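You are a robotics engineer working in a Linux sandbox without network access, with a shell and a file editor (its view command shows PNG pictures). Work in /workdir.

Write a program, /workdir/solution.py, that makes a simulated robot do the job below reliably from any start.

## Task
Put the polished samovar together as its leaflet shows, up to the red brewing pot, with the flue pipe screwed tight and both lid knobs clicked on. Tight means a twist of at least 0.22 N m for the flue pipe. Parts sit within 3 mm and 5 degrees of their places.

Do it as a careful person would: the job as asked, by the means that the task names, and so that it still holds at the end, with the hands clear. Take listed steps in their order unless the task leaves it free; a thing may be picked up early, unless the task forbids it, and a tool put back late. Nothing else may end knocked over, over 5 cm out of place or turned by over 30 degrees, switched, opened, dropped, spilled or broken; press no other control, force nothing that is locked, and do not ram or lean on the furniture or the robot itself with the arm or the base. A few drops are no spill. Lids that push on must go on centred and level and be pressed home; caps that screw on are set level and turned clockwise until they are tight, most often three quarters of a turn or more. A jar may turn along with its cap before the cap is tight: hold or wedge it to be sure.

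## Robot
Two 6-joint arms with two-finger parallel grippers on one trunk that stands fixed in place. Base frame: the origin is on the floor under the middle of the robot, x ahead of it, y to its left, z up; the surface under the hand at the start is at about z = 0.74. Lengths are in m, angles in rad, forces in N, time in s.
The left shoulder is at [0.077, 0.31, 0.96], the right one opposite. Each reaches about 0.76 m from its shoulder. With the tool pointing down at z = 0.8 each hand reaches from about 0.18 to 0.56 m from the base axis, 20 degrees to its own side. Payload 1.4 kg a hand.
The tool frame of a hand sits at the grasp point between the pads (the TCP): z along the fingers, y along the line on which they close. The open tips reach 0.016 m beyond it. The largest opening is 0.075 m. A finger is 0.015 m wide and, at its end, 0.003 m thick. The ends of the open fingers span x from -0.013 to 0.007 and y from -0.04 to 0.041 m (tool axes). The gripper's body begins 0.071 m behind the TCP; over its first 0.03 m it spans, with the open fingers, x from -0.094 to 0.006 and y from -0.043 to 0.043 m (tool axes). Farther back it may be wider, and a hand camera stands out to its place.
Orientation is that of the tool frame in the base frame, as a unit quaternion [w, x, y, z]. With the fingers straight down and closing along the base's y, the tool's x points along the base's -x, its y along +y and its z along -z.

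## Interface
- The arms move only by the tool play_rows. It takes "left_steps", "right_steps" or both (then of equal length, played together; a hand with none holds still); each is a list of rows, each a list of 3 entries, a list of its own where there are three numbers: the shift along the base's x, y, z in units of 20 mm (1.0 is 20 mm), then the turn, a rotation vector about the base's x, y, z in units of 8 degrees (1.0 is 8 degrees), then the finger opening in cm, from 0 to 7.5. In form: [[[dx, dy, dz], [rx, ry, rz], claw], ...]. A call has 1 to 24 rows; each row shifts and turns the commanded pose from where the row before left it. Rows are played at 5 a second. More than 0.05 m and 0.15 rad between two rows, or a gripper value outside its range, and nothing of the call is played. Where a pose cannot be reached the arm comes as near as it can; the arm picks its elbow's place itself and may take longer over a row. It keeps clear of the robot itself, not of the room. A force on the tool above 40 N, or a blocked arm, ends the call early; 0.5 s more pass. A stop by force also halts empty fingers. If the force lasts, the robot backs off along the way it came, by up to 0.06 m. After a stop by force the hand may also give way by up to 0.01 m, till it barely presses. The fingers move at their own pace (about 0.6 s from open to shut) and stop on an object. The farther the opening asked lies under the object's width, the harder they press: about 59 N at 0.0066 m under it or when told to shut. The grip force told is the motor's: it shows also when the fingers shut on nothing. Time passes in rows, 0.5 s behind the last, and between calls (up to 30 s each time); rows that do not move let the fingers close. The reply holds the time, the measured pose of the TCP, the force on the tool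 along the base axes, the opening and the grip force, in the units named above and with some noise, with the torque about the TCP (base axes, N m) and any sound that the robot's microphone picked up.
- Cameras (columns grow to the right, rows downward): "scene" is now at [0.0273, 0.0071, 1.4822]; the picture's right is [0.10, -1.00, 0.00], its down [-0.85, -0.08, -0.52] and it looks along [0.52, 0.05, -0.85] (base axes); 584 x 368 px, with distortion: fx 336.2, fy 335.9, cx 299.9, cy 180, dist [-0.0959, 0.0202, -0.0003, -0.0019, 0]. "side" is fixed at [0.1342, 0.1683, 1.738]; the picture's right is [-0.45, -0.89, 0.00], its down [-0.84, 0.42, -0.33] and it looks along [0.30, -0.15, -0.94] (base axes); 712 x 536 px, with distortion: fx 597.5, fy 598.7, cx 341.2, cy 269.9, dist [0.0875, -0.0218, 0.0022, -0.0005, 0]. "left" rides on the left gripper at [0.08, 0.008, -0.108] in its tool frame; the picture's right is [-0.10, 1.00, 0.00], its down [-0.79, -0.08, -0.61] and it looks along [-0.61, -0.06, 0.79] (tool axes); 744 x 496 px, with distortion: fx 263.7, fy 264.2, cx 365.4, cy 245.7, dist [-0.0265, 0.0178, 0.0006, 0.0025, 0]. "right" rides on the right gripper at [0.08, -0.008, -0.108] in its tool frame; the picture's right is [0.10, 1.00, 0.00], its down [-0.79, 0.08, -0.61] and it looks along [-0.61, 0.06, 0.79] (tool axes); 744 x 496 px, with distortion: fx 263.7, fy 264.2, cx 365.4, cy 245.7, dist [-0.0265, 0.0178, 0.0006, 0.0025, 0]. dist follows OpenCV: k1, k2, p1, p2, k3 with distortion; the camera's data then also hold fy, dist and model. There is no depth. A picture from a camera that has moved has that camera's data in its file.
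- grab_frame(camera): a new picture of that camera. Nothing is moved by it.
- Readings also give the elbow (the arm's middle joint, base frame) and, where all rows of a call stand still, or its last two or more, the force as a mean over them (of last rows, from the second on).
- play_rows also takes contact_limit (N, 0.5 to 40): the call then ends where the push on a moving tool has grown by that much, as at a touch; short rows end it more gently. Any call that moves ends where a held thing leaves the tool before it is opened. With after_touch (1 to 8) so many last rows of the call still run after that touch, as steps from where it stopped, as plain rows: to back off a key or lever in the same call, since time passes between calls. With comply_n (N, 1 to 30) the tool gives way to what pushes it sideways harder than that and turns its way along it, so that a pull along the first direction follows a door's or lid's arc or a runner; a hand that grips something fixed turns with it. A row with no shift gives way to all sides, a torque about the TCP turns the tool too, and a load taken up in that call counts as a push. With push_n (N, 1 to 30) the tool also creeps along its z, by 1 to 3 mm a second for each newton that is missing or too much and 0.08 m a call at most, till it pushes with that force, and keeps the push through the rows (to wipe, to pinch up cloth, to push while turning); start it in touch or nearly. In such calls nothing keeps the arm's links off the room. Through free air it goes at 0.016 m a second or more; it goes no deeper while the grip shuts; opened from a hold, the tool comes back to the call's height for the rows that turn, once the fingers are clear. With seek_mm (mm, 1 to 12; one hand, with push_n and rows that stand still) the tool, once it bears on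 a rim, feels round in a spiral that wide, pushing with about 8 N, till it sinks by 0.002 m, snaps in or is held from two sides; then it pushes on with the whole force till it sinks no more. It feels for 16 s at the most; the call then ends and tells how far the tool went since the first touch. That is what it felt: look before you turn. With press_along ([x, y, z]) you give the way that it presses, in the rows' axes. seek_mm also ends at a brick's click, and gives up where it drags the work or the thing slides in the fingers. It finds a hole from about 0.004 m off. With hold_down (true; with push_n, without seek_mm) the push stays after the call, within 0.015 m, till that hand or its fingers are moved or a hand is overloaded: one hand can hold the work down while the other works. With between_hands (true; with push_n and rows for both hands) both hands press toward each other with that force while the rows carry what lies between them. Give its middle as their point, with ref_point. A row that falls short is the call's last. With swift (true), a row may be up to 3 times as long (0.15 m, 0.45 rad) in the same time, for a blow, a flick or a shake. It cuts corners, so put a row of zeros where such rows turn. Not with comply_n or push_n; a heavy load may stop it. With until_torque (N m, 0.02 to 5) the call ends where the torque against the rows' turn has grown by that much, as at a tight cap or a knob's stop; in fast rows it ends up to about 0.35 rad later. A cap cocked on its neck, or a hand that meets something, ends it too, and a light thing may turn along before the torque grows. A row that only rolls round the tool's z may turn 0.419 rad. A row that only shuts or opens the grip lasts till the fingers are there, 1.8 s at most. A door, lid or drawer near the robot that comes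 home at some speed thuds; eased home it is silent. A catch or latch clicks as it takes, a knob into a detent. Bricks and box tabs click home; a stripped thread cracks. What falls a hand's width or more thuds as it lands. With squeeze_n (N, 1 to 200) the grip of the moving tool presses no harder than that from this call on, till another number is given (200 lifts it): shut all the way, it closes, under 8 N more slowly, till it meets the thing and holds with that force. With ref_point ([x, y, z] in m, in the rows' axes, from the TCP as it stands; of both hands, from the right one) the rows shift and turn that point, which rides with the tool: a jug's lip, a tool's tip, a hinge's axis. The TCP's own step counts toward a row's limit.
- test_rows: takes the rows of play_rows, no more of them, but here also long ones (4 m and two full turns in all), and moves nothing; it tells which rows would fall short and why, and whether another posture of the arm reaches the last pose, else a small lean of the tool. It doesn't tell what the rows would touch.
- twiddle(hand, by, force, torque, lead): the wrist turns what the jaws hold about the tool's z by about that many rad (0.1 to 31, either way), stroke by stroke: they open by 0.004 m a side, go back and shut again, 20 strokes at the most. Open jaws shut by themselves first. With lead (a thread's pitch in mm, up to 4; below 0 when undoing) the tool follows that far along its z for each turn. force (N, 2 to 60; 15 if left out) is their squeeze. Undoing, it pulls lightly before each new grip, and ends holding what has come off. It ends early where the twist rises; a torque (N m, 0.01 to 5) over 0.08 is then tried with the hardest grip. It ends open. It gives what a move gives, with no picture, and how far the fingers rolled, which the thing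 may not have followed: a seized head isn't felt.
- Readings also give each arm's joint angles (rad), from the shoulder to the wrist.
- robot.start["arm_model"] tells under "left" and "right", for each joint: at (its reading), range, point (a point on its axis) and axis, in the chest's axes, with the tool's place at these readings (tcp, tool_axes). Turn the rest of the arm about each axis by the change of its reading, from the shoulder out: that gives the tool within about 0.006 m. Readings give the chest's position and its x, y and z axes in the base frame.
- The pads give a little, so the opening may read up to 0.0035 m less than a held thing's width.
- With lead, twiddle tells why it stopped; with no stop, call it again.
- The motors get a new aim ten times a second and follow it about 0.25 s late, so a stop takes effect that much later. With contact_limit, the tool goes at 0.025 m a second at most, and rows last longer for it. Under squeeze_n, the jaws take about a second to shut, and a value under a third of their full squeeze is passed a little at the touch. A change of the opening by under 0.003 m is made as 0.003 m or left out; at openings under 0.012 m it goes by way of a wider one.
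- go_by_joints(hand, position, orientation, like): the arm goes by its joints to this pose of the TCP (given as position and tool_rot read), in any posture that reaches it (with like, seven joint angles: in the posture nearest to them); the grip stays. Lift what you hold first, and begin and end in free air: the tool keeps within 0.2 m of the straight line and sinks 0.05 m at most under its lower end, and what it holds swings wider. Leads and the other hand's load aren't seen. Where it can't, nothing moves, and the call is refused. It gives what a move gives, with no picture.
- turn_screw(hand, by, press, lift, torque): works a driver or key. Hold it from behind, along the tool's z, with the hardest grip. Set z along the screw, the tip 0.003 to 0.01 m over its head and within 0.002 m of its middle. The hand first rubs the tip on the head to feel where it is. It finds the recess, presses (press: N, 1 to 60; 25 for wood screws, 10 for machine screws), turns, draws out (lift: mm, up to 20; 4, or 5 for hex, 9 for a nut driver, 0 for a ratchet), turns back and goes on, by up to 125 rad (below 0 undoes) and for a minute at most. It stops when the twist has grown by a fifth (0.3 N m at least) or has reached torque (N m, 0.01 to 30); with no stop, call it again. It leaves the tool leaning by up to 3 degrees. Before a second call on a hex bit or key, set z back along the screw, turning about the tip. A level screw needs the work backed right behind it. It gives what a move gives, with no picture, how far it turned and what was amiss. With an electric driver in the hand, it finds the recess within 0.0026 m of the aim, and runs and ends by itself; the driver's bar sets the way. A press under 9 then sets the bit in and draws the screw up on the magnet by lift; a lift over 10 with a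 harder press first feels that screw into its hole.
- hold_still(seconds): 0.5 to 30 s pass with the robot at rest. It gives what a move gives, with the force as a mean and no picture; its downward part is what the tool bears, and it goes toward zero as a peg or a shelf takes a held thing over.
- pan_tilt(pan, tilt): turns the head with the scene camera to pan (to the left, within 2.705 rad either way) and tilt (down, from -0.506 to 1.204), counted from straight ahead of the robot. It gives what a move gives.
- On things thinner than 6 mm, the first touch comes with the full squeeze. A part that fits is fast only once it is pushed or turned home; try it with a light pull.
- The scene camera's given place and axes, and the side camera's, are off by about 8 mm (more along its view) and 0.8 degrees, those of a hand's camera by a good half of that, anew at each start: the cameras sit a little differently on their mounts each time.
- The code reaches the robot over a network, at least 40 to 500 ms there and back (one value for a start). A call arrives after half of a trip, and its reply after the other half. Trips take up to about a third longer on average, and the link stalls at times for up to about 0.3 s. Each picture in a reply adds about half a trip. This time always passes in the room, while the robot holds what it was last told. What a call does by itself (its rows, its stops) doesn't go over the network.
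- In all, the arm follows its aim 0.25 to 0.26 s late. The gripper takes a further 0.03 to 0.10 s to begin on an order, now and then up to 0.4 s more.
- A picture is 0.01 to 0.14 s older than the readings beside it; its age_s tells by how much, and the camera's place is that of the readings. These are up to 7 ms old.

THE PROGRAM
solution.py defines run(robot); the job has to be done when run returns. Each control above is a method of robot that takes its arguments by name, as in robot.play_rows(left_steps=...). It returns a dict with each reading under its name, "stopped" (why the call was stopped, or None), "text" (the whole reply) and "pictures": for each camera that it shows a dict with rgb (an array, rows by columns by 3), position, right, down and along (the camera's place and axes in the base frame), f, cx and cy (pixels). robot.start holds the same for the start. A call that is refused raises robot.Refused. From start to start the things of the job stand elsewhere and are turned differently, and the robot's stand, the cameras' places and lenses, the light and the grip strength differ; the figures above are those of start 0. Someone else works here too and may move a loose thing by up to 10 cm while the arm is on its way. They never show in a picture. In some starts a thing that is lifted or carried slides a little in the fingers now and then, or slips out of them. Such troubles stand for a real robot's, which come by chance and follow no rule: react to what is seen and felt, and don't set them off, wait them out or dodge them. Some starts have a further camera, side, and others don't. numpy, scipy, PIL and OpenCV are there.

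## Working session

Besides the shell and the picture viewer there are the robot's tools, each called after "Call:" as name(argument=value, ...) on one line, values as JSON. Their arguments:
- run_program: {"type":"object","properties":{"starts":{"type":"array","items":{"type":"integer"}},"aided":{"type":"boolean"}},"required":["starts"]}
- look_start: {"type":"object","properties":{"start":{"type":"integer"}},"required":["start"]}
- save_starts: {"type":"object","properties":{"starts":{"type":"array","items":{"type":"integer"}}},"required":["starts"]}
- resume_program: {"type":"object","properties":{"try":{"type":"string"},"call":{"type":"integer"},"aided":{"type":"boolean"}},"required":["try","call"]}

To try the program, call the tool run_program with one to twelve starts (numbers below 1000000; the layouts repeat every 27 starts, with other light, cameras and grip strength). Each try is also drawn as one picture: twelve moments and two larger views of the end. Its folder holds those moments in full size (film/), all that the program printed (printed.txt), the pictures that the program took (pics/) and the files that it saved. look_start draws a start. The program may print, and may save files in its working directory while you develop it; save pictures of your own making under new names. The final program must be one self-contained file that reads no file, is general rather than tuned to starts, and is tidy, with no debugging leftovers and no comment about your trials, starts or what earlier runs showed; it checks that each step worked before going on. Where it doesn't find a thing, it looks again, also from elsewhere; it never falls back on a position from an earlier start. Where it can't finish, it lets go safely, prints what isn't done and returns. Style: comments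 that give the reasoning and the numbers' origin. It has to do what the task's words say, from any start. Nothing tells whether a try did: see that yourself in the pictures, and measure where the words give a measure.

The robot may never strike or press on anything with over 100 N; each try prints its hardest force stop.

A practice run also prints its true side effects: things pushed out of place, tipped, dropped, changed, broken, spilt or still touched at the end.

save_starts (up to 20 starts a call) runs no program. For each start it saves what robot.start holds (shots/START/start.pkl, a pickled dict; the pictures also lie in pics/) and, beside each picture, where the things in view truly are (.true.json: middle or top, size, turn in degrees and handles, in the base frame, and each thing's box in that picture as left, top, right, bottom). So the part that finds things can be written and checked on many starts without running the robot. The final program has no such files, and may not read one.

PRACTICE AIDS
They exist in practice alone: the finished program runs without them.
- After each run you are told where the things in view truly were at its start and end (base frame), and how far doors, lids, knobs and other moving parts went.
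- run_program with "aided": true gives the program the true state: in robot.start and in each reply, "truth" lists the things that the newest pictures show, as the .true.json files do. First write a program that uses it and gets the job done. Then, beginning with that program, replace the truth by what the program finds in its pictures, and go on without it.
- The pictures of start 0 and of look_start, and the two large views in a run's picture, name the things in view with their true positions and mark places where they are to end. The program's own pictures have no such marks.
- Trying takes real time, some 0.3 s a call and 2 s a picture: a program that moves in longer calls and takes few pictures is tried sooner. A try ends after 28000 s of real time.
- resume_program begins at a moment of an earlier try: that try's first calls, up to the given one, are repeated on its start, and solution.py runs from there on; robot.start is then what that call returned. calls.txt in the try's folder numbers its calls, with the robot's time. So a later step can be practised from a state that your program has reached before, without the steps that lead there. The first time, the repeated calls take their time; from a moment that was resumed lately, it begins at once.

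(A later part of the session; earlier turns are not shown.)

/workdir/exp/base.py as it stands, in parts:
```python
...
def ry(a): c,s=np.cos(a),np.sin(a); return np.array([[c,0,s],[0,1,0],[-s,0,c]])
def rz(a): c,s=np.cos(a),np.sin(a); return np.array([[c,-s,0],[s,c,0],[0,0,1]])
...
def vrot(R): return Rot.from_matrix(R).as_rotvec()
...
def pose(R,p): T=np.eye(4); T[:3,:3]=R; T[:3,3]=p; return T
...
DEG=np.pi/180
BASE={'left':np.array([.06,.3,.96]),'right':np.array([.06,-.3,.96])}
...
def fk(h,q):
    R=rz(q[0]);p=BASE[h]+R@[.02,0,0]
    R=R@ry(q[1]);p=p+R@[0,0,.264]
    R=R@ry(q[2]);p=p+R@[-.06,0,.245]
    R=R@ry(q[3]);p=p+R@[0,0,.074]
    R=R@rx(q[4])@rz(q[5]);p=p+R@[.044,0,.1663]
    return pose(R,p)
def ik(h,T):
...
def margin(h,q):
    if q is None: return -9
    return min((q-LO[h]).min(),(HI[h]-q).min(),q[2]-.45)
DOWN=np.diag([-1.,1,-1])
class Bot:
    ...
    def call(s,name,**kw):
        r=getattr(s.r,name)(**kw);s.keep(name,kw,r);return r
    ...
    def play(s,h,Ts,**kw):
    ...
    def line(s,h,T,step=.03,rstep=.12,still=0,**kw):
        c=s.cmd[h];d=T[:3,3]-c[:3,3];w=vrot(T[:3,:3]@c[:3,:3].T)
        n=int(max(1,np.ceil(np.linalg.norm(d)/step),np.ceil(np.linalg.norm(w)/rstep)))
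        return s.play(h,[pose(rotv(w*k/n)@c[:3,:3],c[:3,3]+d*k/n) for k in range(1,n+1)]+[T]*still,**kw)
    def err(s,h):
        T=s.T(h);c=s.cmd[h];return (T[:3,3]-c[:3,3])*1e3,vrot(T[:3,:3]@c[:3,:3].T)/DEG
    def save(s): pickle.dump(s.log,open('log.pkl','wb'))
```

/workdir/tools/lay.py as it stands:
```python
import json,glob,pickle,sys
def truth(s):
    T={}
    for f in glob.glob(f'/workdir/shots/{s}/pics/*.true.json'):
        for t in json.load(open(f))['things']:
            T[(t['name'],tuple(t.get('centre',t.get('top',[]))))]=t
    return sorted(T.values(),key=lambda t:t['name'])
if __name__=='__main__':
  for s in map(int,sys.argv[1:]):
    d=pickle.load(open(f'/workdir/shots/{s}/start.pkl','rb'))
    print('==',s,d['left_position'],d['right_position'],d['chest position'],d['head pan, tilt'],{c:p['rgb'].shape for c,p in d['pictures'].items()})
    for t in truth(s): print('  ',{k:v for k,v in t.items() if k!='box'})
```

```bash
cd /workdir; ls runs/004_start0 runs/004_start0/pics | head -40; cut -c1-200 runs/004_start0/printed.txt | head -66; head -5 runs/004_start0/calls.txt
```

```text
runs/004_start0:
calls.txt
film
film.png
log.pkl
pics
printed.txt
solution.py

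runs/004_start0/pics:
000_left.json
000_left.png
000_right.json
000_right.png
000_scene.json
000_scene.png
000_side.json
000_side.png
042_right.json
042_right.png
/workdir/runs/004_start0 ['.link', 'solution.py', 'printed.txt', 'pics']
t: 1.6
left_position: [0.2708, 0.4484, 0.9668]
left_tool_rot: [0.0, -0.002, 1.0, 0.004]
left_force: [0.6, 0.4, -0.4]
left_moment: [-0.01, -0.01, 0.0]
left_grip_width: 0.0749
left_gripper_force: 0.0
left_joint angles: [-0.524, 0.086, 0.0, 1.789, 1.264, 1.578, -0.52]
left_elbow: [0.097, 0.321, 1.2231]
right_position: [0.3439, -0.2586, 0.9943]
right_tool_rot: [0.01, 0.0, 1.0, 0.005]
right_force: [-3.3, -0.3, -2.3]
right_moment: [-0.04, -0.04, -0.02]
right_grip_width: 0.0749
right_gripper_force: 0.1
right_joint angles: [0.122, 0.204, 0.0, 1.539, 1.375, 1.564, 0.124]
right_elbow: [0.133, -0.291, 1.2181]
right joints allow a turn about the tool's z of: [1.92, -2.269]
chest position: [-0.0001, -0.0, 0.9599]
chest axes: [[1.0, 0.0, 0.0], [0.0, 1.0, 0.0], [0.0, 0.0, 1.0]]
head pan, tilt: [0.098, 1.025]
dict_keys(['stopped', 'text', 't', 'left_position', 'left_tool_rot', 'left_force', 'left_moment', 'left_grip_width', 'left_gripper_force', 'left_joint angles', 'left_elbow', 'right_position', 'right_t
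a 1.6 [-0.5  0.7 -0.8] [-0.2292 -0.5729 -0.0052] [-3.3, -0.3, -2.3] [-0.04, -0.04, -0.02] []
still 2.8 [-0.4  0.5 -0.8] [-0.2286 -0.5721 -0.1197] [-3.1, 1.7, -1.5] [-0.02, -0.04, -0.01] []
still 4.0 [-0.3  0.5 -0.8] [-0.2286 -0.5721 -0.1197] [-2.5, 0.9, -2.5] [-0.01, -0.03, -0.04] []
still 5.3 [-0.3  0.5 -0.7] [-0.2286 -0.5721 -0.1197] [-2.4, 0.5, -1.1] [-0.03, -0.06, -0.01] []
x+2 6.5 [-0.7  0.8 -0.9] [-0.3432 -0.4575 -0.1195] [-2.4, 0.4, -0.8] [-0.02, -0.04, -0.02] []
x+2 7.7 [-0.7  0.3  0.4] [-0.3437 -0.4583 -0.0049] [-3.4, 0.9, -1.9] [-0.03, -0.07, -0.02] []
x+2 8.8 [-1.2  0.4  0. ] [-0.3437 -0.4583 -0.0049] [-3.5, 0.8, -1.5] [-0.01, -0.01, -0.01] []
x+2 10.0 [-0.6  0.2  0.6] [-0.3437 -0.5729 -0.0057] [-2.2, -0.3, -2.2] [-0.03, -0.02, -0.03] []
x+2 11.2 [-0.6  0.3  0.7] [-0.3437 -0.4583 -0.0049] [-3.7, -0.7, -1.9] [-0.05, -0.03, -0.03] []
x+2 12.5 [-0.7  0.5  0.6] [-0.3437 -0.5729 -0.0057] [-4.3, -0.1, -2.5] [-0.02, -0.05, -0.04] []
x-2 13.8 [1.6 0.5 0.8] [-0.3437 -0.5729 -0.0057] [-1.6, -0.2, -1.2] [0.0, -0.08, -0.01] []
x-2 14.9 [2.9 0.5 0.2] [-0.3437 -0.4583 -0.0049] [2.8, 1.5, 2.1] [-0.01, -0.02, -0.04] []
x-2 16.1 [ 2.8  0.  -1.8] [-0.4583  0.     -0.0023] [5.2, 0.4, 1.3] [-0.03, 0.0, -0.02] []
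x-2 17.4 [ 2.3  0.  -2.1] [-0.3432  0.3446 -0.1139] [2.7, 0.6, 0.5] [-0.05, 0.03, -0.01] []
x-2 18.6 [ 1.4 -0.6 -2.1] [-0.4578  0.5737 -0.1129] [3.7, 0.8, 1.8] [-0.05, 0.0, -0.05] []
x-2 19.8 [ 0.6 -0.6 -1.7] [-0.4584  0.6875  0.0025] [2.2, 0.5, 1.3] [0.01, 0.02, 0.0] []
z-2 21.0 [ 0.8 -0.8 -1.2] [-0.4578  0.6883 -0.1121] [2.6, 1.0, 0.6] [-0.05, 0.04, 0.02] []
z-2 22.2 [ 0.1 -0.9 -1. ] [-0.4578  0.6883 -0.1121] [4.2, -0.3, 2.2] [-0.05, 0.05, -0.02] []
z-2 23.6 [ 0.3 -0.5 -0.6] [-0.4584  0.6875  0.0025] [3.7, 0.6, 1.4] [-0.03, 0.0, 0.0] []
z-2 24.8 [ 0.5 -0.8 -0.1] [-0.4584  0.5729  0.0017] [3.8, 1.2, 2.3] [-0.06, 0.07, -0.02] []
z-2 26.0 [ 0.2 -0.5 -0.3] [-0.4584  0.6875  0.0025] [3.0, 0.7, 1.9] [-0.01, 0.04, -0.01] []
z-2 27.1 [ 0.3 -0.2 -1.1] [-0.4589  0.6867  0.1171] [3.8, -0.6, 2.5] [-0.03, 0.05, -0.03] []
z+2 28.4 [-0.2 -1.  -3.2] [-0.4584  0.8021  0.0033] [0.9, 0.4, -0.1] [-0.02, 0.0, -0.02] []
z+2 29.6 [-0.4 -0.9 -5.1] [-0.3438  0.9167  0.0047] [0.3, 0.8, -1.5] [-0.02, -0.03, 0.02] []
z+2 30.8 [ 0.2 -0.5 -5.3] [-0.4584  0.6875  0.0025] [-0.5, -0.5, -1.7] [-0.05, -0.07, -0.01] []
z+2 32.0 [ 0.2 -0.2 -4.4] [-0.4584  0.5729  0.0017] [3.2, -0.3, -0.7] [-0.01, -0.07, 0.02] []
z+2 33.2 [ 0.  -0.2 -4.5] [-0.4589  0.6867  0.1171] [2.4, 0.0, -0.4] [-0.04, -0.07, -0.01] []
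z+2 34.5 [-0.2 -0.8 -4.8] [-0.4584  0.8021  0.0033] [0.9, 1.0, -2.0] [-0.03, -0.03, -0.02] []
y+2 35.7 [ 0.1 -1.5 -4.6] [-0.4589  0.5721  0.1163] [-1.7, -0.4, -2.2] [0.01, -0.03, 0.01] []
y+2 36.9 [ 0.7 -3.1 -3.3] [-0.3443  0.4575  0.1161] [-1.6, -0.9, -2.1] [-0.01, -0.05, 0.05] []
y+2 38.0 [ 0.4 -2.2 -3.5] [-0.3443  0.4575  0.1161] [-0.4, -0.2, -2.4] [0.02, -0.04, 0.02] []
y+2 39.1 [ 0.  -3.1 -3.6] [-0.3443  0.4575  0.1161] [0.0, -1.1, -1.3] [-0.02, -0.03, 0.04] []
y+2 40.3 [-0.1 -3.  -3.4] [-0.3443  0.343   0.1153] [-0.5, -0.4, -1.5] [0.02, -0.05, 0.06] []
y+2 41.5 [-0.2 -2.6 -3.2] [-0.2297  0.343   0.1158] [0.0, -0.6, -0.9] [-0.03, -0.05, 0.03] []
taken dict_keys(['stopped', 'text', 'taken', 'truth', 'pictures'])
t: 43.8
left_position: [0.2707, 0.4485, 0.9668]
left_tool_rot: [0.0, -0.002, 1.0, 0.004]
left_force: [0.3, 0.0, 0.1]
left_moment: [0.01, 0.0, 0.01]
left_grip_width: 0.0749
left_gripper_force: 0.0
left_joint angles: [-0.524, 0.086, 0.0, 1.789, 1.264, 1.578, -0.52]
1 1.6 s play_rows
2 2.8 s play_rows
3 4.0 s play_rows
4 5.3 s play_rows
5 6.5 s play_rows
```

```bash
cd /workdir; cat >> exp/base.py <<'E'
def mount(h):
    s=1 if h=='left' else -1
    r=np.array([-.0985*s,.9951,0]);a=np.array([-.6087,-.0603*s,.7911]);a/=np.linalg.norm(a);r-=a*(r@a);r/=np.linalg.norm(r)
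    return pose(np.column_stack([r,np.cross(a,r),a]),[.08,.008*s,-.108])
def jmove(b,h,T,still=1,**kw):
    q0=ik(h,b.cmd[h]);q1=ik(h,T)
    for n in range(1,200):
        Ts=[fk(h,q0+(q1-q0)*k/n) for k in range(n+1)]
        if all(np.linalg.norm(A[:3,3]-B[:3,3])<.04 and np.linalg.norm(vrot(A[:3,:3]@B[:3,:3].T))<.13 for A,B in zip(Ts,Ts[1:])): break
    return b.play(h,Ts[1:]+[T]*still,**kw)
def tool(az,tilt,roll):
    return rz(az)@ry(-tilt)@DOWN@rz(roll)
def things(r): return [t for t in r['truth']] if isinstance(r['truth'],list) else r['truth']['things']
def view(h,P,tilt,roll,dist,off=18*DEG,daz=0):
    az=np.arctan2(P[1]-BASE[h][1],P[0]-BASE[h][0])+daz
    R=tool(az,tilt,roll);m=mount(h)
    d=R@np.array([-np.sin(off),0,np.cos(off)])
    return pose(R,np.array(P)-d*dist-R@m[:3,3])
E
cat exp/base.py - > solution.py <<'E'
def run(robot):
    b=Bot(robot)
    P={t['name']:np.array(t['centre']) for t in things(robot.start)}
    def shot(h,T,tag):
        m=margin(h,ik(h,T));c=(T@mount(h))[:3,3]
        if m<.02 or c[2]<.79 or T[2,3]<.78: print('skip',tag,m,c,T[:3,3]);return
        jmove(b,h,T);r=b.call('grab_frame',camera=h);r['tag']=tag;print(len(b.log)-1,tag,T[:3,3],*b.err(h))
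    def up(h,z=.95):
        T=b.cmd[h].copy();T[2,3]=z
        if margin(h,ik(h,T))>0: jmove(b,h,T)
    h='left'
    for y in (.27,.17,.07):
        shot(h,view(h,[.76,y,.93],95*DEG,0,.17),'leaf')
    for y in (.07,.17,.27):
        shot(h,view(h,[.71,y,.82],40*DEG,0,.18),'leaf')
    up(h)
    for n,d in (('samovar urn',.23),('samovar foot',.18),('vent ring',.17),('lid knob',.17),('flue pipe',.17)):
        for k,(tl,ro) in enumerate(((0,0),(0,90),(0,-90),(20,0),(40,0),(-20,0))):
            T=view(h,P[n],tl*DEG,ro*DEG,d)
            if n=='lid knob' and (tl>20 or ro): continue
            if k==0:
                U=T.copy();U[2,3]=.93
                if margin(h,ik(h,U))>0: jmove(b,h,U)
            shot(h,T,n)
        up(h)
    jmove(b,h,pose(DOWN,[.27,.4,.96]))
    h='right'
    for n,d in (('samovar lid',.17),('samovar crown',.17),('red brewing pot',.19),('brewing pot lid',.17),('tap key',.17),('samovar handle',.17)):
        for k,(tl,ro) in enumerate(((0,0),(10,90),(10,-90),(20,0),(40,0),(-20,0))):
            T=view(h,P[n],tl*DEG,ro*DEG,d)
            if k==0:
                U=T.copy();U[2,3]=.9
                if margin(h,ik(h,U))>0: jmove(b,h,U)
            shot(h,T,n)
        up(h,.9)
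    b.save()
E
```

```text
(no output)
```

Call:
run_program(starts=[0], aided=true)

```text
start 0: the program ran to its end; ended at 235 s after 116 calls; force stops 0; side effects: none; picture: runs/005_start0/film.png
truly, at the start (base frame, m): samovar foot middle [0.468, 0.079, 0.776], turned -87.0 degrees; vent ring middle [0.314, 0.321, 0.752], turned -174.0 degrees; samovar urn middle [0.468, 0.327, 0.796], turned 89.0 degrees; tap key middle [0.534, -0.236, 0.767], turned -174.0 degrees; samovar handle middle [0.614, -0.128, 0.757], turned -82.0 degrees; samovar handle middle [0.622, -0.187, 0.757], turned -82.0 degrees; samovar lid middle [0.477, -0.068, 0.753], turned -88.0 degrees; samovar crown middle [0.341, 0.108, 0.754], turned 119.0 degrees; red brewing pot middle [0.349, -0.198, 0.769], turned -78.0 degrees; brewing pot lid middle [0.443, -0.225, 0.754], turned -106.0 degrees; flue pipe middle [0.618, 0.058, 0.757], turned -62.0 degrees; lid knob middle [0.603, 0.169, 0.749], turned 15.0 degrees; lid knob middle [0.476, 0.206, 0.749], turned -122.0 degrees; large gear middle [0.365, 0.705, 0.764], turned -90.0 degrees; gear cover middle [0.475, 0.67, 0.754], turned -90.0 degrees; paddle beater middle [0.605, 0.6, 0.809], turned -90.0 degrees
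truly, at the end (base frame, m): samovar foot middle [0.468, 0.079, 0.776], turned -87.0 degrees; vent ring middle [0.314, 0.321, 0.752], turned -174.0 degrees; samovar urn middle [0.636, 0.24, 0.796], turned 138.0 degrees; tap key middle [0.538, -0.192, 0.747], turned -169.0 degrees; samovar handle middle [0.614, -0.128, 0.757], turned -82.0 degrees; samovar handle middle [0.622, -0.187, 0.757], turned -82.0 degrees; samovar lid middle [0.477, -0.068, 0.753], turned -88.0 degrees; samovar crown middle [0.341, 0.108, 0.754], turned 119.0 degrees; red brewing pot middle [0.337, -0.2, 0.769], turned -87.0 degrees; brewing pot lid middle [0.443, -0.225, 0.754], turned -106.0 degrees; flue pipe middle [0.618, 0.058, 0.757], turned -62.0 degrees; lid knob middle [0.604, 0.153, 0.749], turned 6.0 degrees; lid knob middle [0.476, 0.206, 0.749], turned -122.0 degrees; polishing holder middle [0.614, -0.127, 0.753], turned -82.0 degrees; samovar leaflet middle [0.818, 0.093, 0.873], turned -88.0 degrees; large gear middle [0.365, 0.705, 0.764], turned -90.0 degrees
2.7467] [ 0.2777 -0.5662 -0.1583]
69 samovar crown [0.3086 0.1094 0.8055] [-0.4229 -1.9145 -8.3749] [-0.7347  0.7572 -0.6966]
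71 samovar crown [0.3386 0.1187 0.8138] [-2.1378  1.0258  3.6634] [ 0.1601 -0.3741  0.3545]
73 samovar crown [0.3268 0.1014 0.8128] [-1.3747 -1.0495 -6.9765] [-0.9297  0.4302  0.0162]
skip samovar crown -9 [0.3444 0.1129 0.9239] [0.3595 0.1489 0.795 ]
77 red brewing pot [ 0.3664 -0.1834  0.8417] [1.0893 4.2714 6.4993] [ 0.3225 -0.5258  0.7086]
79 red brewing pot [ 0.3516 -0.2197  0.842 ] [-1.0093  0.7527 -2.5854] [-0.3542  0.3843  0.6429]
82 red brewing pot [ 0.3226 -0.1848  0.8392] [ 0.5186  1.1505 -2.2071] [ 0.1307  0.5705 -0.555 ]
84 red brewing pot [ 0.3418 -0.1921  0.8446] [-4.8525 -0.3257 -3.3969] [-0.5997  0.6086  0.5867]
86 red brewing pot [ 0.3176 -0.2006  0.8384] [-0.0474  1.782  -1.5749] [-0.4172  0.7772  0.1963]
88 red brewing pot [ 0.3886 -0.1755  0.83  ] [0.0523 1.7231 1.9642] [ 0.3377 -0.7684  0.2958]
91 brewing pot lid [ 0.4684 -0.2119  0.8077] [0.3822 1.8707 4.8204] [ 0.0553 -0.5703  0.3986]
93 brewing pot lid [ 0.4469 -0.2522  0.8083] [-2.6624  1.5324 -5.1533] [-0.3719  0.7539  0.7027]
96 brewing pot lid [ 0.4208 -0.2014  0.8055] [-1.1423 -1.2498 -4.8749] [ 0.1562  0.7315 -0.6359]
98 brewing pot lid [ 0.4488 -0.2157  0.8138] [-2.7749  1.6172 -0.1366] [-0.2648  0.0651  0.298 ]
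100 brewing pot lid [ 0.4283 -0.2197  0.8128] [-0.65    1.5364 -5.1765] [-0.1602  1.1106  0.1447]
skip brewing pot lid -9 [ 0.4488 -0.2239  0.9239] [ 0.4848 -0.2087  0.795 ]
skip tap key -9 [ 0.4819 -0.243   0.9287] [ 0.5601 -0.2244  0.8207]
103 tap key [ 0.5362 -0.2634  0.8213] [0.3546 2.7132 3.5467] [-0.3402 -0.757   0.4951]
106 tap key [ 0.5133 -0.2111  0.8185] [-2.3796 -1.7187 -7.9749] [ 0.1205  1.3981 -0.8353]
108 tap key [ 0.5403 -0.2271  0.8268] [-1.6137  2.2749  1.7634] [-0.1647 -0.1069  0.5497]
110 tap key [ 0.5196 -0.2299  0.8258] [-1.6871  1.2735 -6.9765] [-0.0929  0.7631  0.469 ]
skip tap key -9 [ 0.5399 -0.2352  0.9369] [ 0.5767 -0.2222  0.808 ]
skip samovar handle -9 [ 0.5705 -0.1974  0.9187] [ 0.6474 -0.1737  0.8107]
skip samovar handle -9 [ 0.5841 -0.141   0.9162] [ 0.626  -0.2142  0.8113]
113 samovar handle [ 0.5997 -0.1635  0.8085] [-1.0233 -1.1377 -1.4749] [ 0.445   0.186  -0.8207]
skip samovar handle -9 [ 0.5194 -0.2076  0.891 ] [ 0.6277 -0.1777  0.8168]
115 samovar handle [ 0.6072 -0.1818  0.8158] [-3.5236  2.1109 -9.7765] [-0.319   1.0943  0.2843]
skip samovar handle -9 [ 0.6278 -0.1858  0.9269] [ 0.6637 -0.1705  0.798 ]
```

```bash
cd /workdir; grep -v skip runs/005_start0/printed.txt | cut -c1-26 | tr '\n' ';'; ls runs/005_start0/pics/*.png | xargs -n1 basename | tr '\n' ' '
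cat > tools/mont.py <<'E'
import cv2,numpy as np,pickle
def mont(ims,cols,out,labels=None):
    H=max(i.shape[0] for i in ims);W=max(i.shape[1] for i in ims)
    M=np.zeros((H*((len(ims)+cols-1)//cols),W*cols,3),np.uint8)
    for k,i in enumerate(ims):
        i=np.ascontiguousarray(i).copy()
        if labels: cv2.putText(i,str(labels[k]),(3,14),0,.5,(255,0,255),1)
        M[k//cols*H:k//cols*H+i.shape[0],k%cols*W:k%cols*W+i.shape[1]]=i
    cv2.imwrite(out,M[...,::-1])
def zoom(i,s): return cv2.resize(i,None,fx=s,fy=s,interpolation=cv2.INTER_CUBIC if s>1 else cv2.INTER_AREA)
def load(run): return pickle.load(open(f'/workdir/runs/{run}/log.pkl','rb'))
E
python - <<'E'
import sys; sys.path.insert(0,'tools')
from mont import *
L=load('005_start0')
P=[(i,list(r['pictures'].values())[0]['rgb']) for i,(n,k,r) in enumerate(L) if r.get('tag')=='leaf']
mont([p[::-1,::-1] for i,p in P],2,'tmp/a.png',[i for i,p in P])
E
```

```text
2 leaf [0.7038 0.2644 0.95;4 leaf [0.7036 0.1723 0.95;6 leaf [0.7044 0.0798 0.95;8 leaf [0.6877 0.263  0.88;11 samovar urn [0.4774 0.3;13 samovar urn [0.4606 0.3;16 samovar urn [0.4754 0.3;18 samovar urn [0.4391 0.3;20 samovar urn [0.4043 0.3;23 samovar foot [0.4494 0.;26 samovar foot [0.4866 0.;28 samovar foot [0.4653 0.;30 samovar foot [0.4449 0.;34 vent ring [0.342  0.315;36 vent ring [0.3083 0.293;39 vent ring [0.3197 0.349;41 vent ring [0.3221 0.313;43 vent ring [0.3012 0.311;45 vent ring [0.3587 0.316;47 lid knob [0.501  0.1921;49 lid knob [0.4815 0.1966;52 flue pipe [0.6025 0.056;56 samovar lid [ 0.4891 -0;59 samovar lid [ 0.4486 -0;61 samovar lid [ 0.4796 -0;63 samovar lid [ 0.4613 -0;66 samovar crown [0.3628 0;69 samovar crown [0.3086 0;71 samovar crown [0.3386 0;73 samovar crown [0.3268 0;77 red brewing pot [ 0.366;79 red brewing pot [ 0.351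;82 red brewing pot [ 0.322;84 red brewing pot [ 0.341;86 red brewing pot [ 0.317;88 red brewing pot [ 0.388;91 brewing pot lid [ 0.468;93 brewing pot lid [ 0.446;96 brewing pot lid [ 0.420;98 brewing pot lid [ 0.448;100 brewing pot lid [ 0.42;103 tap key [ 0.5362 -0.26;106 tap key [ 0.5133 -0.21;108 tap key [ 0.5403 -0.22;110 tap key [ 0.5196 -0.22;113 samovar handle [ 0.599;115 samovar handle [ 0.607;000_left.png 000_right.png 000_scene.png 000_side.png 002_left.png 005_left.png 007_left.png 010_left.png 013_left.png 016_left.png 020_left.png 023_left.png 025_left.png 029_left.png 033_left.png 036_left.png 038_left.png 043_left.png 046_left.png 050_left.png 053_left.png 055_left.png 058_left.png 060_left.png 063_left.png 067_left.png 072_right.png 076_right.png 078_right.png 081_right.png 085_right.png 089_right.png 091_right.png 093_right.png 098_right.png 101_right.png 104_right.png 107_right.png 109_right.png 112_right.png 115_right.png 117_right.png 121_right.png 124_right.png 126_right.png 129_right.png 133_right.png 135_right.png 137_right.png 141_right.png 143_right.png 
```

View /workdir/tmp/a.png

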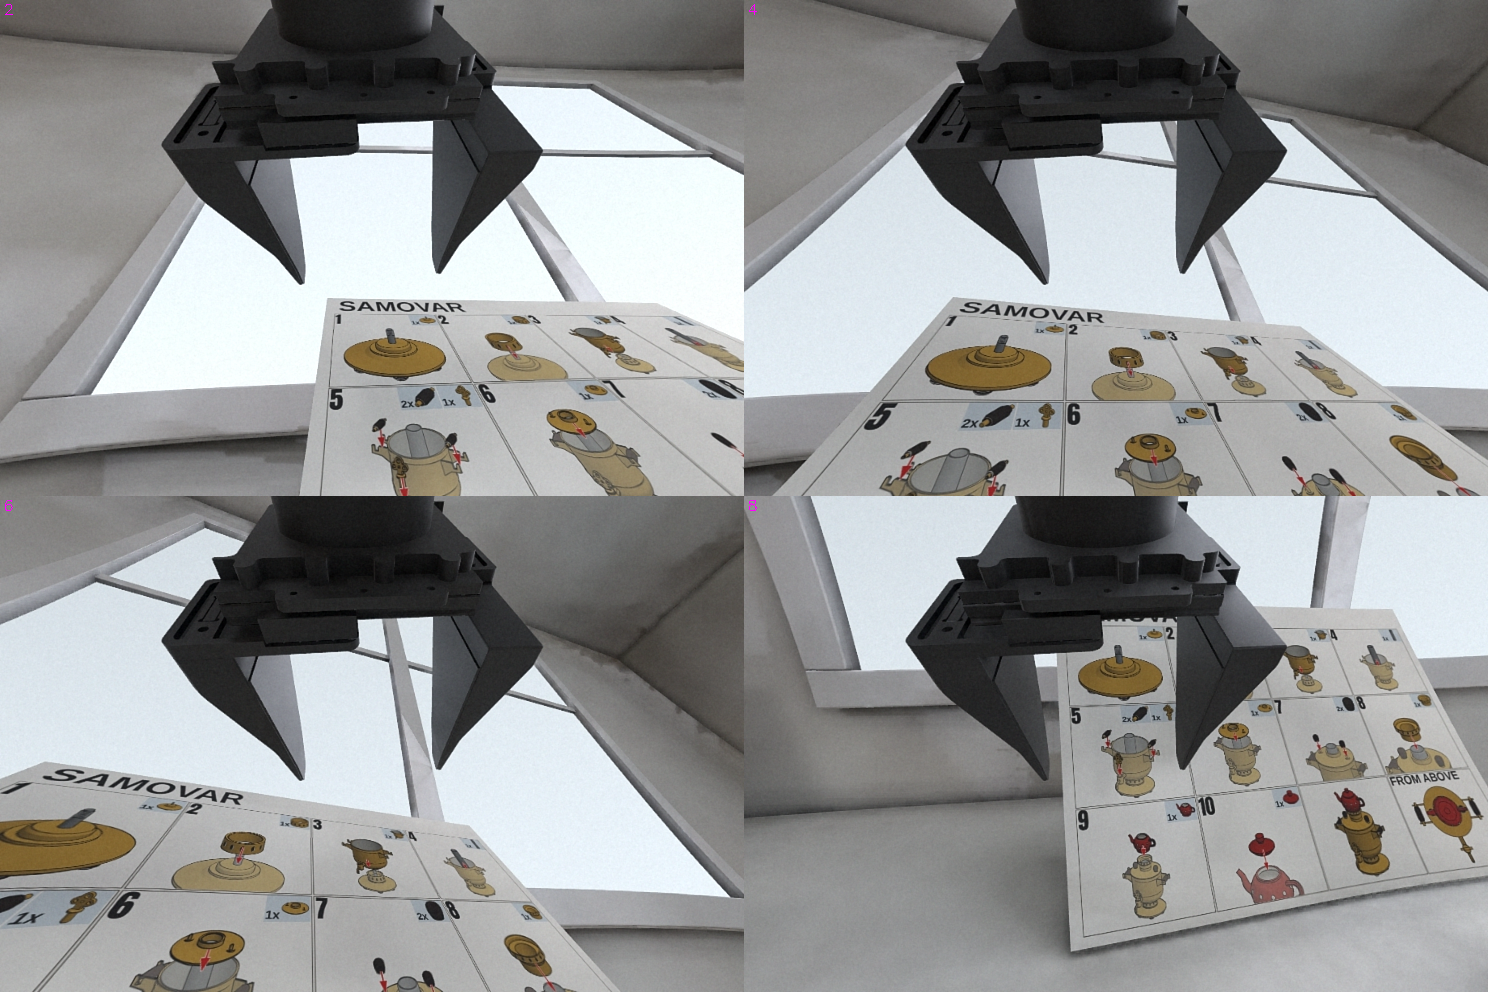

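View /workdir/runs/005_start0/film.png

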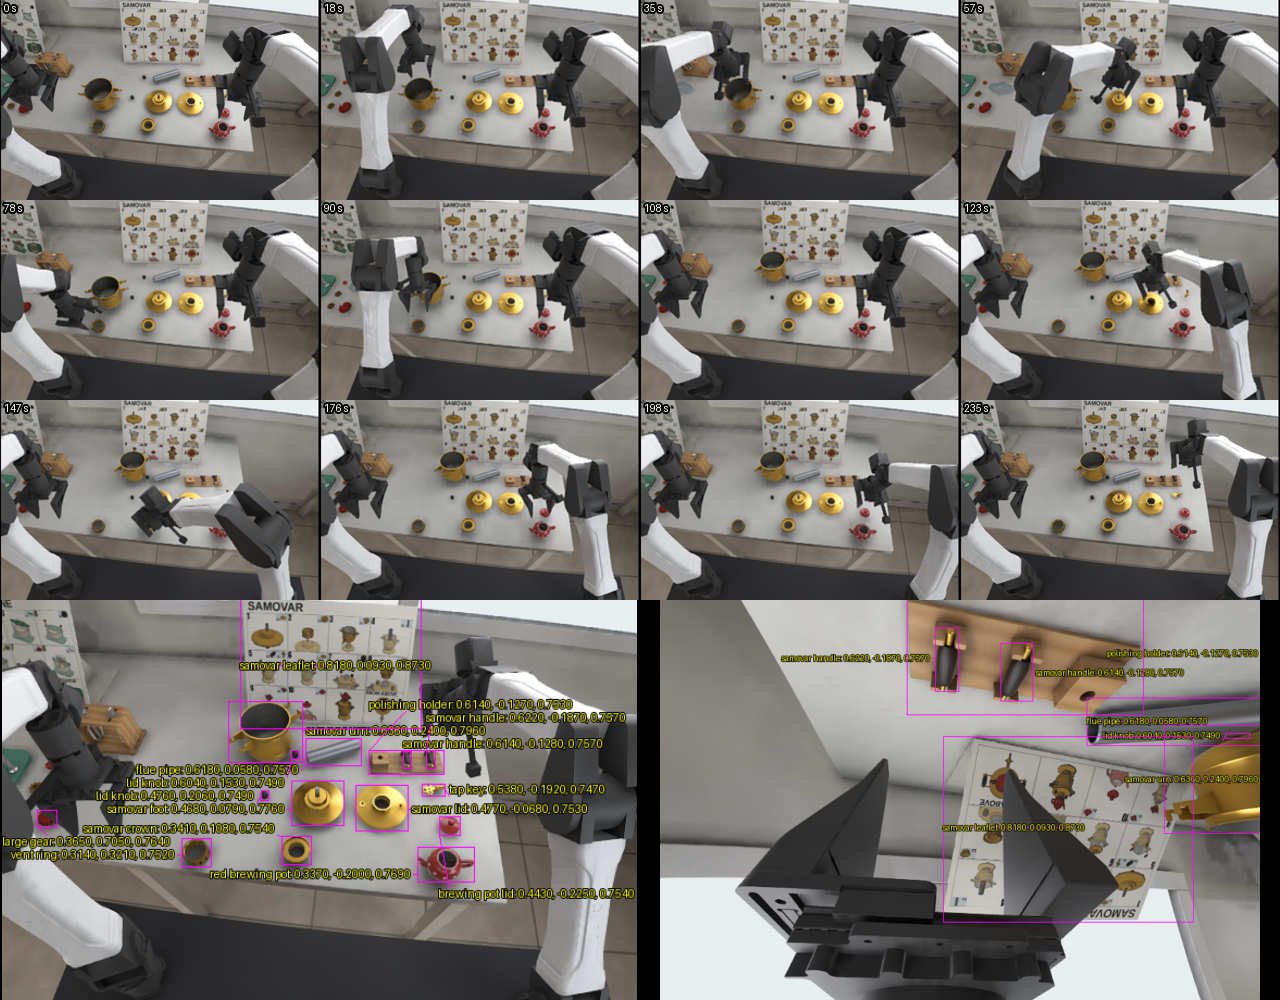

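```bash
cd /workdir; python - <<'E'
import sys; sys.path.insert(0,'tools')
from mont import *
L=load('005_start0')
def crops(idx,S=380):
    out=[];lab=[]
    for i in idx:
        n,k,r=L[i]; im=list(r['pictures'].values())[0]['rgb']
        ts=[t for t in r['truth'] if t['name']==r['tag']]
        if not ts: continue
        t=ts[0]
        if i==idx[0]: print(t)
        c=(362,160);w={'samovar urn':160,'samovar foot':110,'samovar lid':120,'red brewing pot':110,'flue pipe':120,'samovar handle':70,'lid knob':40}.get(r['tag'],65)
        out.append(cv2.resize(im[c[1]-w:c[1]+w,c[0]-w:c[0]+w][::-1,::-1],(S,S),interpolation=cv2.INTER_CUBIC));lab.append(i)
    return out,lab
o,l=crops([11,13,16,18,20,23,26,30,34,43,49,52,56,63,66,73]);mont(o,4,'tmp/a.png',l)
o,l=crops([77,79,84,86,91,100,103,106,108,110,113,115]);mont(o,4,'tmp/b.png',l)
E
```

```text
{'name': 'samovar urn', 'centre': [0.468, 0.327, 0.796], 'size': [0.182, 0.174, 0.112], 'yaw': 89.0, 'tilt': 0, 'foot_top_z': [0.74, 0.852]}
{'name': 'red brewing pot', 'centre': [0.349, -0.198, 0.769], 'size': [0.121, 0.072, 0.058], 'yaw': -78.0, 'tilt': 0, 'foot_top_z': [0.74, 0.798]}
```

View /workdir/tmp/a.png

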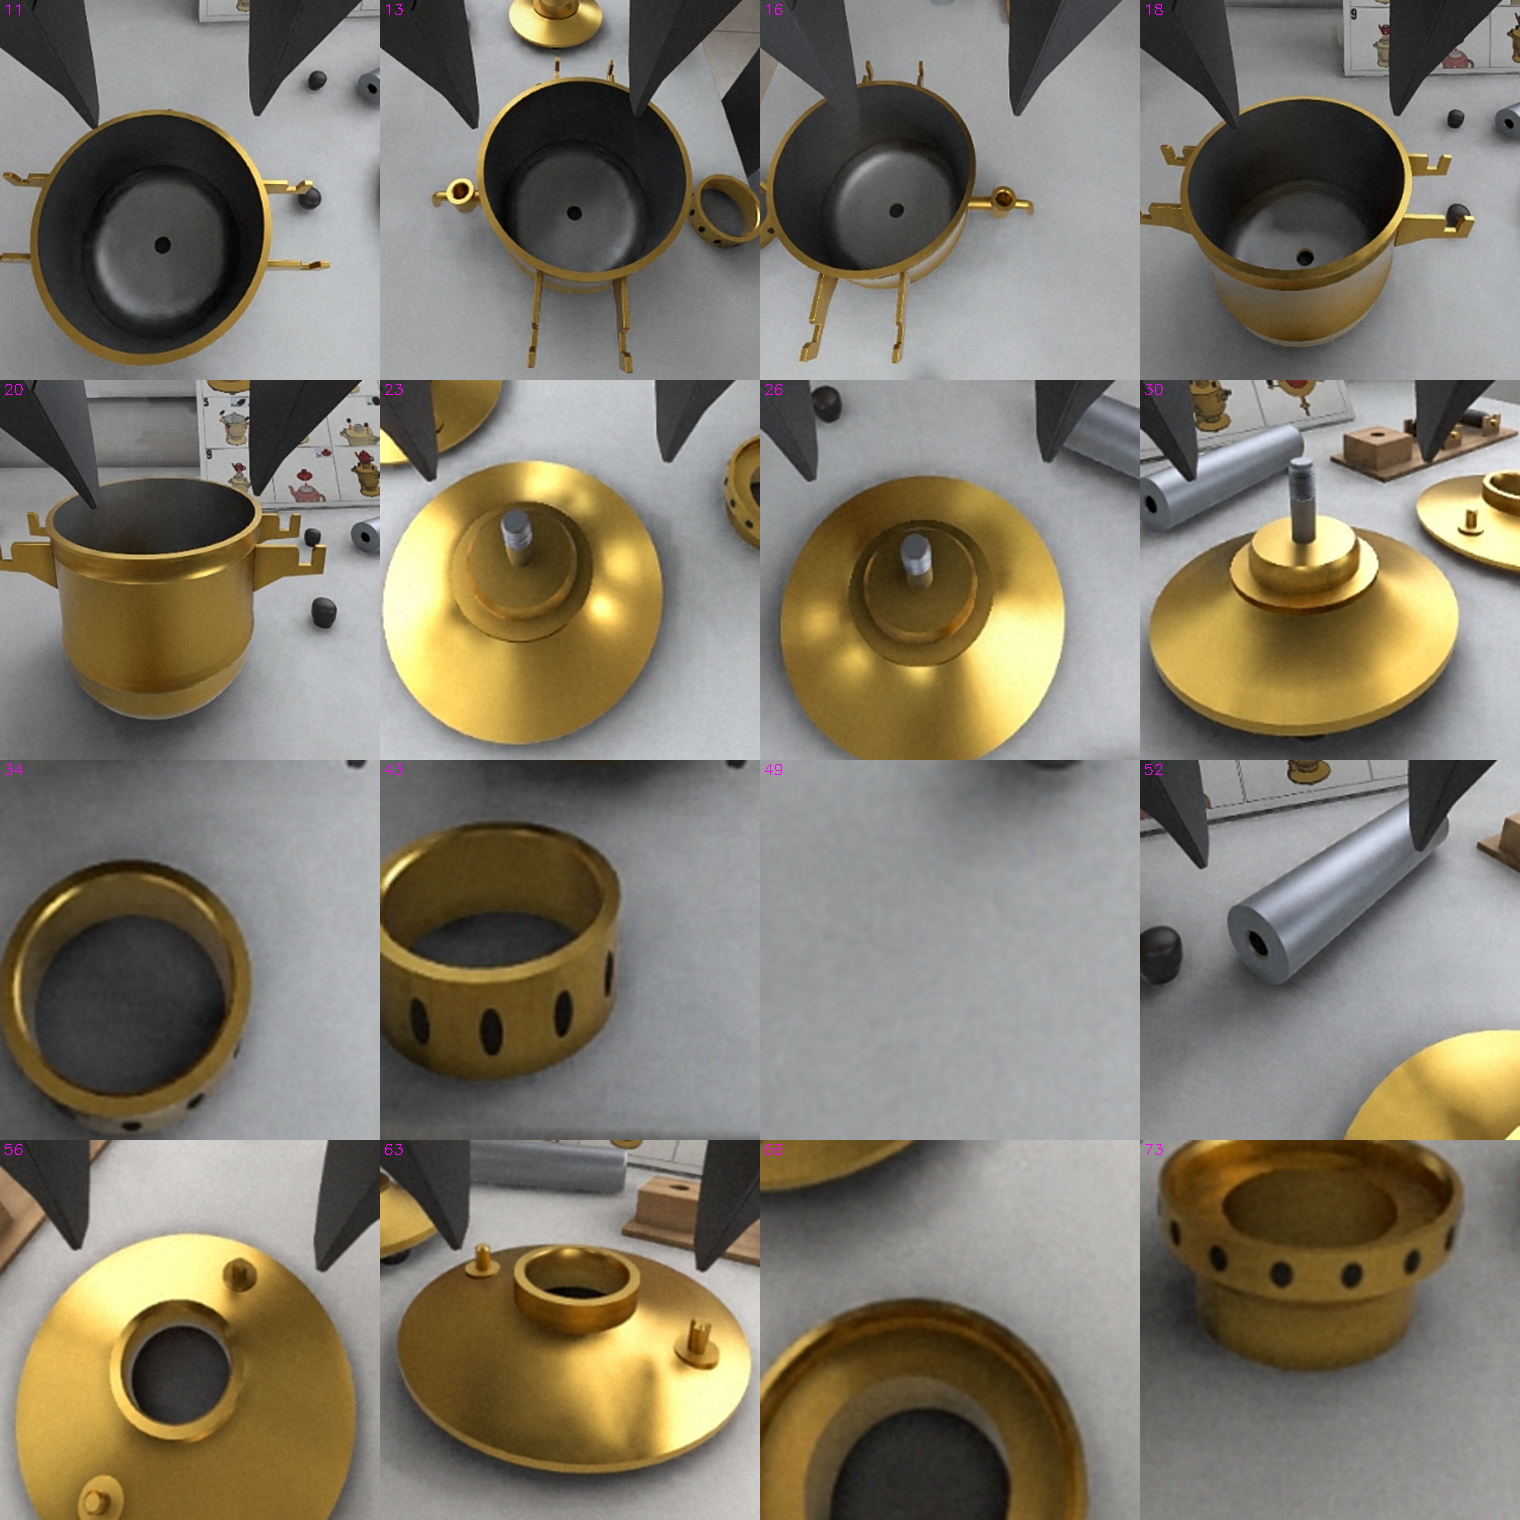

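View /workdir/tmp/b.png

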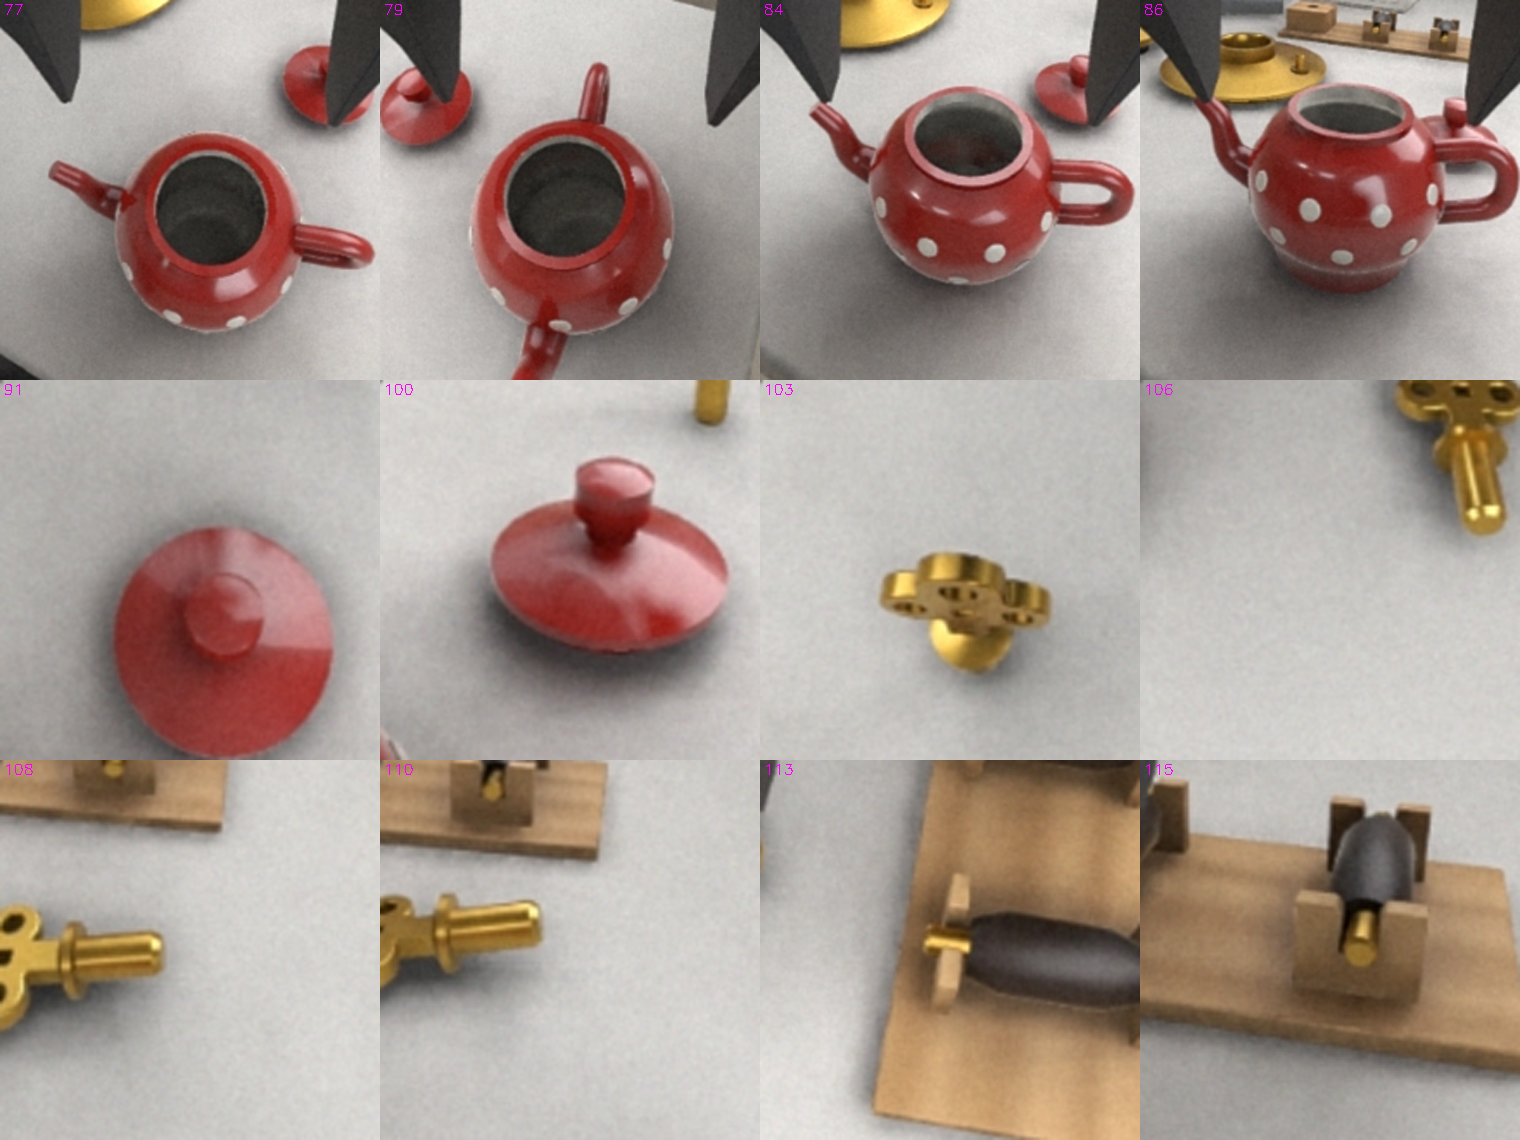

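```bash
cd /workdir
cat exp/base.py - > solution.py <<'E'
def run(robot):
    b=Bot(robot)
    P={t['name']:np.array(t['centre']) for t in things(robot.start)}
    def grab(h,tag):
        r=b.call('grab_frame',camera=h);r['tag']=tag;print(len(b.log)-1,tag,h,end='; ')
    def go(h,T):
        if margin(h,ik(h,T))<.01: print('skip');return False
        jmove(b,h,T);return True
    # gripper seen by the other hand
    go('left',pose(tool(-45*DEG,0,0),[.33,.06,.95]))
    go('right',pose(tool(60*DEG,70*DEG,0),[.30,-.10,1.05]))
    for ro,cl in ((0,7.5),(-45,7.5),(-90,4),(45,0),(90,3),(115,7.5)):
        b.claw['left']=cl
        go('left',pose(tool(-40*DEG,0,ro*DEG),[.34,.04,.95]));b.line('left',b.cmd['left'],still=4);grab('right','grip');grab('left','own')
    go('right',pose(DOWN,[.27,-.35,.96]))
    go('left',pose(DOWN,[.27,.3,.96]))
    def low(h,p,az,tl,tag):
        T=pose(tool(az*DEG,tl*DEG,0),p);U=T.copy();U[2,3]=.93
        if margin(h,ik(h,T))>.01 and go(h,U):
            b.line(h,T,still=1);grab(h,tag);b.line(h,U)
        else: print('no',tag)
    low('left',[.40,.17,.795],-45,48,'lowfoot')
    low('left',[.53,.50,.80],-20,45,'lowurn')
    low('left',[.56,.20,.80],-15,45,'lowknob')
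    go('left',pose(tool(0,50*DEG,0),[.62,.2,.95]))
    for y,z in ((.17,.86),(.08,.86),(.02,.85)):
        if go('left',pose(tool(-15*DEG,58*DEG,0),[.70,y,z])): grab('left','leaf')
    go('left',pose(tool(0,50*DEG,0),[.62,.1,.98]))
    go('left',pose(DOWN,[.27,.4,.98]))
    low('right',[.40,-.11,.80],40,48,'lowlid')
    low('right',[.48,-.28,.80],20,48,'lowkey')
    low('right',[.29,-.28,.80],50,45,'lowpot')
    go('right',pose(tool(20*DEG,55*DEG,0),[.62,-.1,.95]))
    for y,z in ((-.07,.85),(-.07,.92),(0,.92)):
        if go('right',pose(tool(10*DEG,62*DEG,0),[.72,y,z])): grab('right','leaf')
    b.save()
E
python - <<'E'
import sys; sys.path.insert(0,'/workdir/tools')
from mont import *
ims=[pickle.load(open(f'/workdir/shots/{s}/start.pkl','rb'))['pictures']['left']['rgb'] for s in (0,1,2)]
g=np.dstack([cv2.cvtColor(i,cv2.COLOR_RGB2GRAY) for i in ims])
cv2.imwrite('/workdir/tmp/a.png',zoom(np.clip(g[170:,150:650]*1.6,0,255).astype(np.uint8),2))
E
```

```text
(no output)
```

Call:
run_program(starts=[0], aided=true)

```text
start 0: the program ran to its end; ended at 124 s after 66 calls; force stops 0; side effects: none; picture: runs/006_start0/film.png
truly, at the start (base frame, m): samovar foot middle [0.468, 0.079, 0.776], turned -87.0 degrees; vent ring middle [0.314, 0.321, 0.752], turned -174.0 degrees; samovar urn middle [0.468, 0.327, 0.796], turned 89.0 degrees; tap key middle [0.534, -0.236, 0.767], turned -174.0 degrees; samovar handle middle [0.614, -0.128, 0.757], turned -82.0 degrees; samovar handle middle [0.622, -0.187, 0.757], turned -82.0 degrees; samovar lid middle [0.477, -0.068, 0.753], turned -88.0 degrees; samovar crown middle [0.341, 0.108, 0.754], turned 119.0 degrees; red brewing pot middle [0.349, -0.198, 0.769], turned -78.0 degrees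; brewing pot lid middle [0.443, -0.225, 0.754], turned -106.0 degrees; flue pipe middle [0.618, 0.058, 0.757], turned -62.0 degrees; lid knob middle [0.603, 0.169, 0.749], turned 15.0 degrees; lid knob middle [0.476, 0.206, 0.749], turned -122.0 degrees; large gear middle [0.365, 0.705, 0.764], turned -90.0 degrees; gear cover middle [0.475, 0.67, 0.754], turned -90.0 degrees; paddle beater middle [0.605, 0.6, 0.809], turned -90.0 degrees
truly, at the end (base frame, m): samovar foot middle [0.468, 0.079, 0.776], turned -87.0 degrees; vent ring middle [0.314, 0.321, 0.752], turned -174.0 degrees; samovar urn middle [0.466, 0.331, 0.796], turned 90.0 degrees; tap key middle [0.534, -0.236, 0.767], turned -174.0 degrees; samovar handle middle [0.614, -0.128, 0.757], turned -82.0 degrees; samovar handle middle [0.622, -0.187, 0.757], turned -82.0 degrees; samovar lid middle [0.516, -0.141, 0.753], turned -85.0 degrees; samovar crown middle [0.341, 0.108, 0.754], turned 119.0 degrees; red brewing pot middle [0.349, -0.198, 0.769], turned -78.0 degrees; brewing pot lid middle [0.443, -0.225, 0.754], turned -106.0 degrees; flue pipe middle [0.618, 0.058, 0.757], turned -62.0 degrees; lid knob middle [0.603, 0.169, 0.749], turned 15.0 degrees; lid knob middle [0.476, 0.206, 0.749], turned -122.0 degrees; polishing holder middle [0.614, -0.127, 0.753], turned -82.0 degrees; samovar leaflet middle [0.808, 0.094, 0.873], turned -85.0 degrees; large gear middle [0.365, 0.705, 0.764], turned -90.0 degrees
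5 grip right; 6 own left; 9 grip right; 10 own left; 13 grip right; 14 own left; 17 grip right; 18 own left; 21 grip right; 22 own left; 25 grip right; 26 own left; 31 lowfoot left; 35 lowurn left; 39 lowknob left; 43 leaf left; 45 leaf left; 47 leaf left; 52 lowlid right; 56 lowkey right; 60 lowpot right; 64 leaf right; 66 leaf right; skip
```

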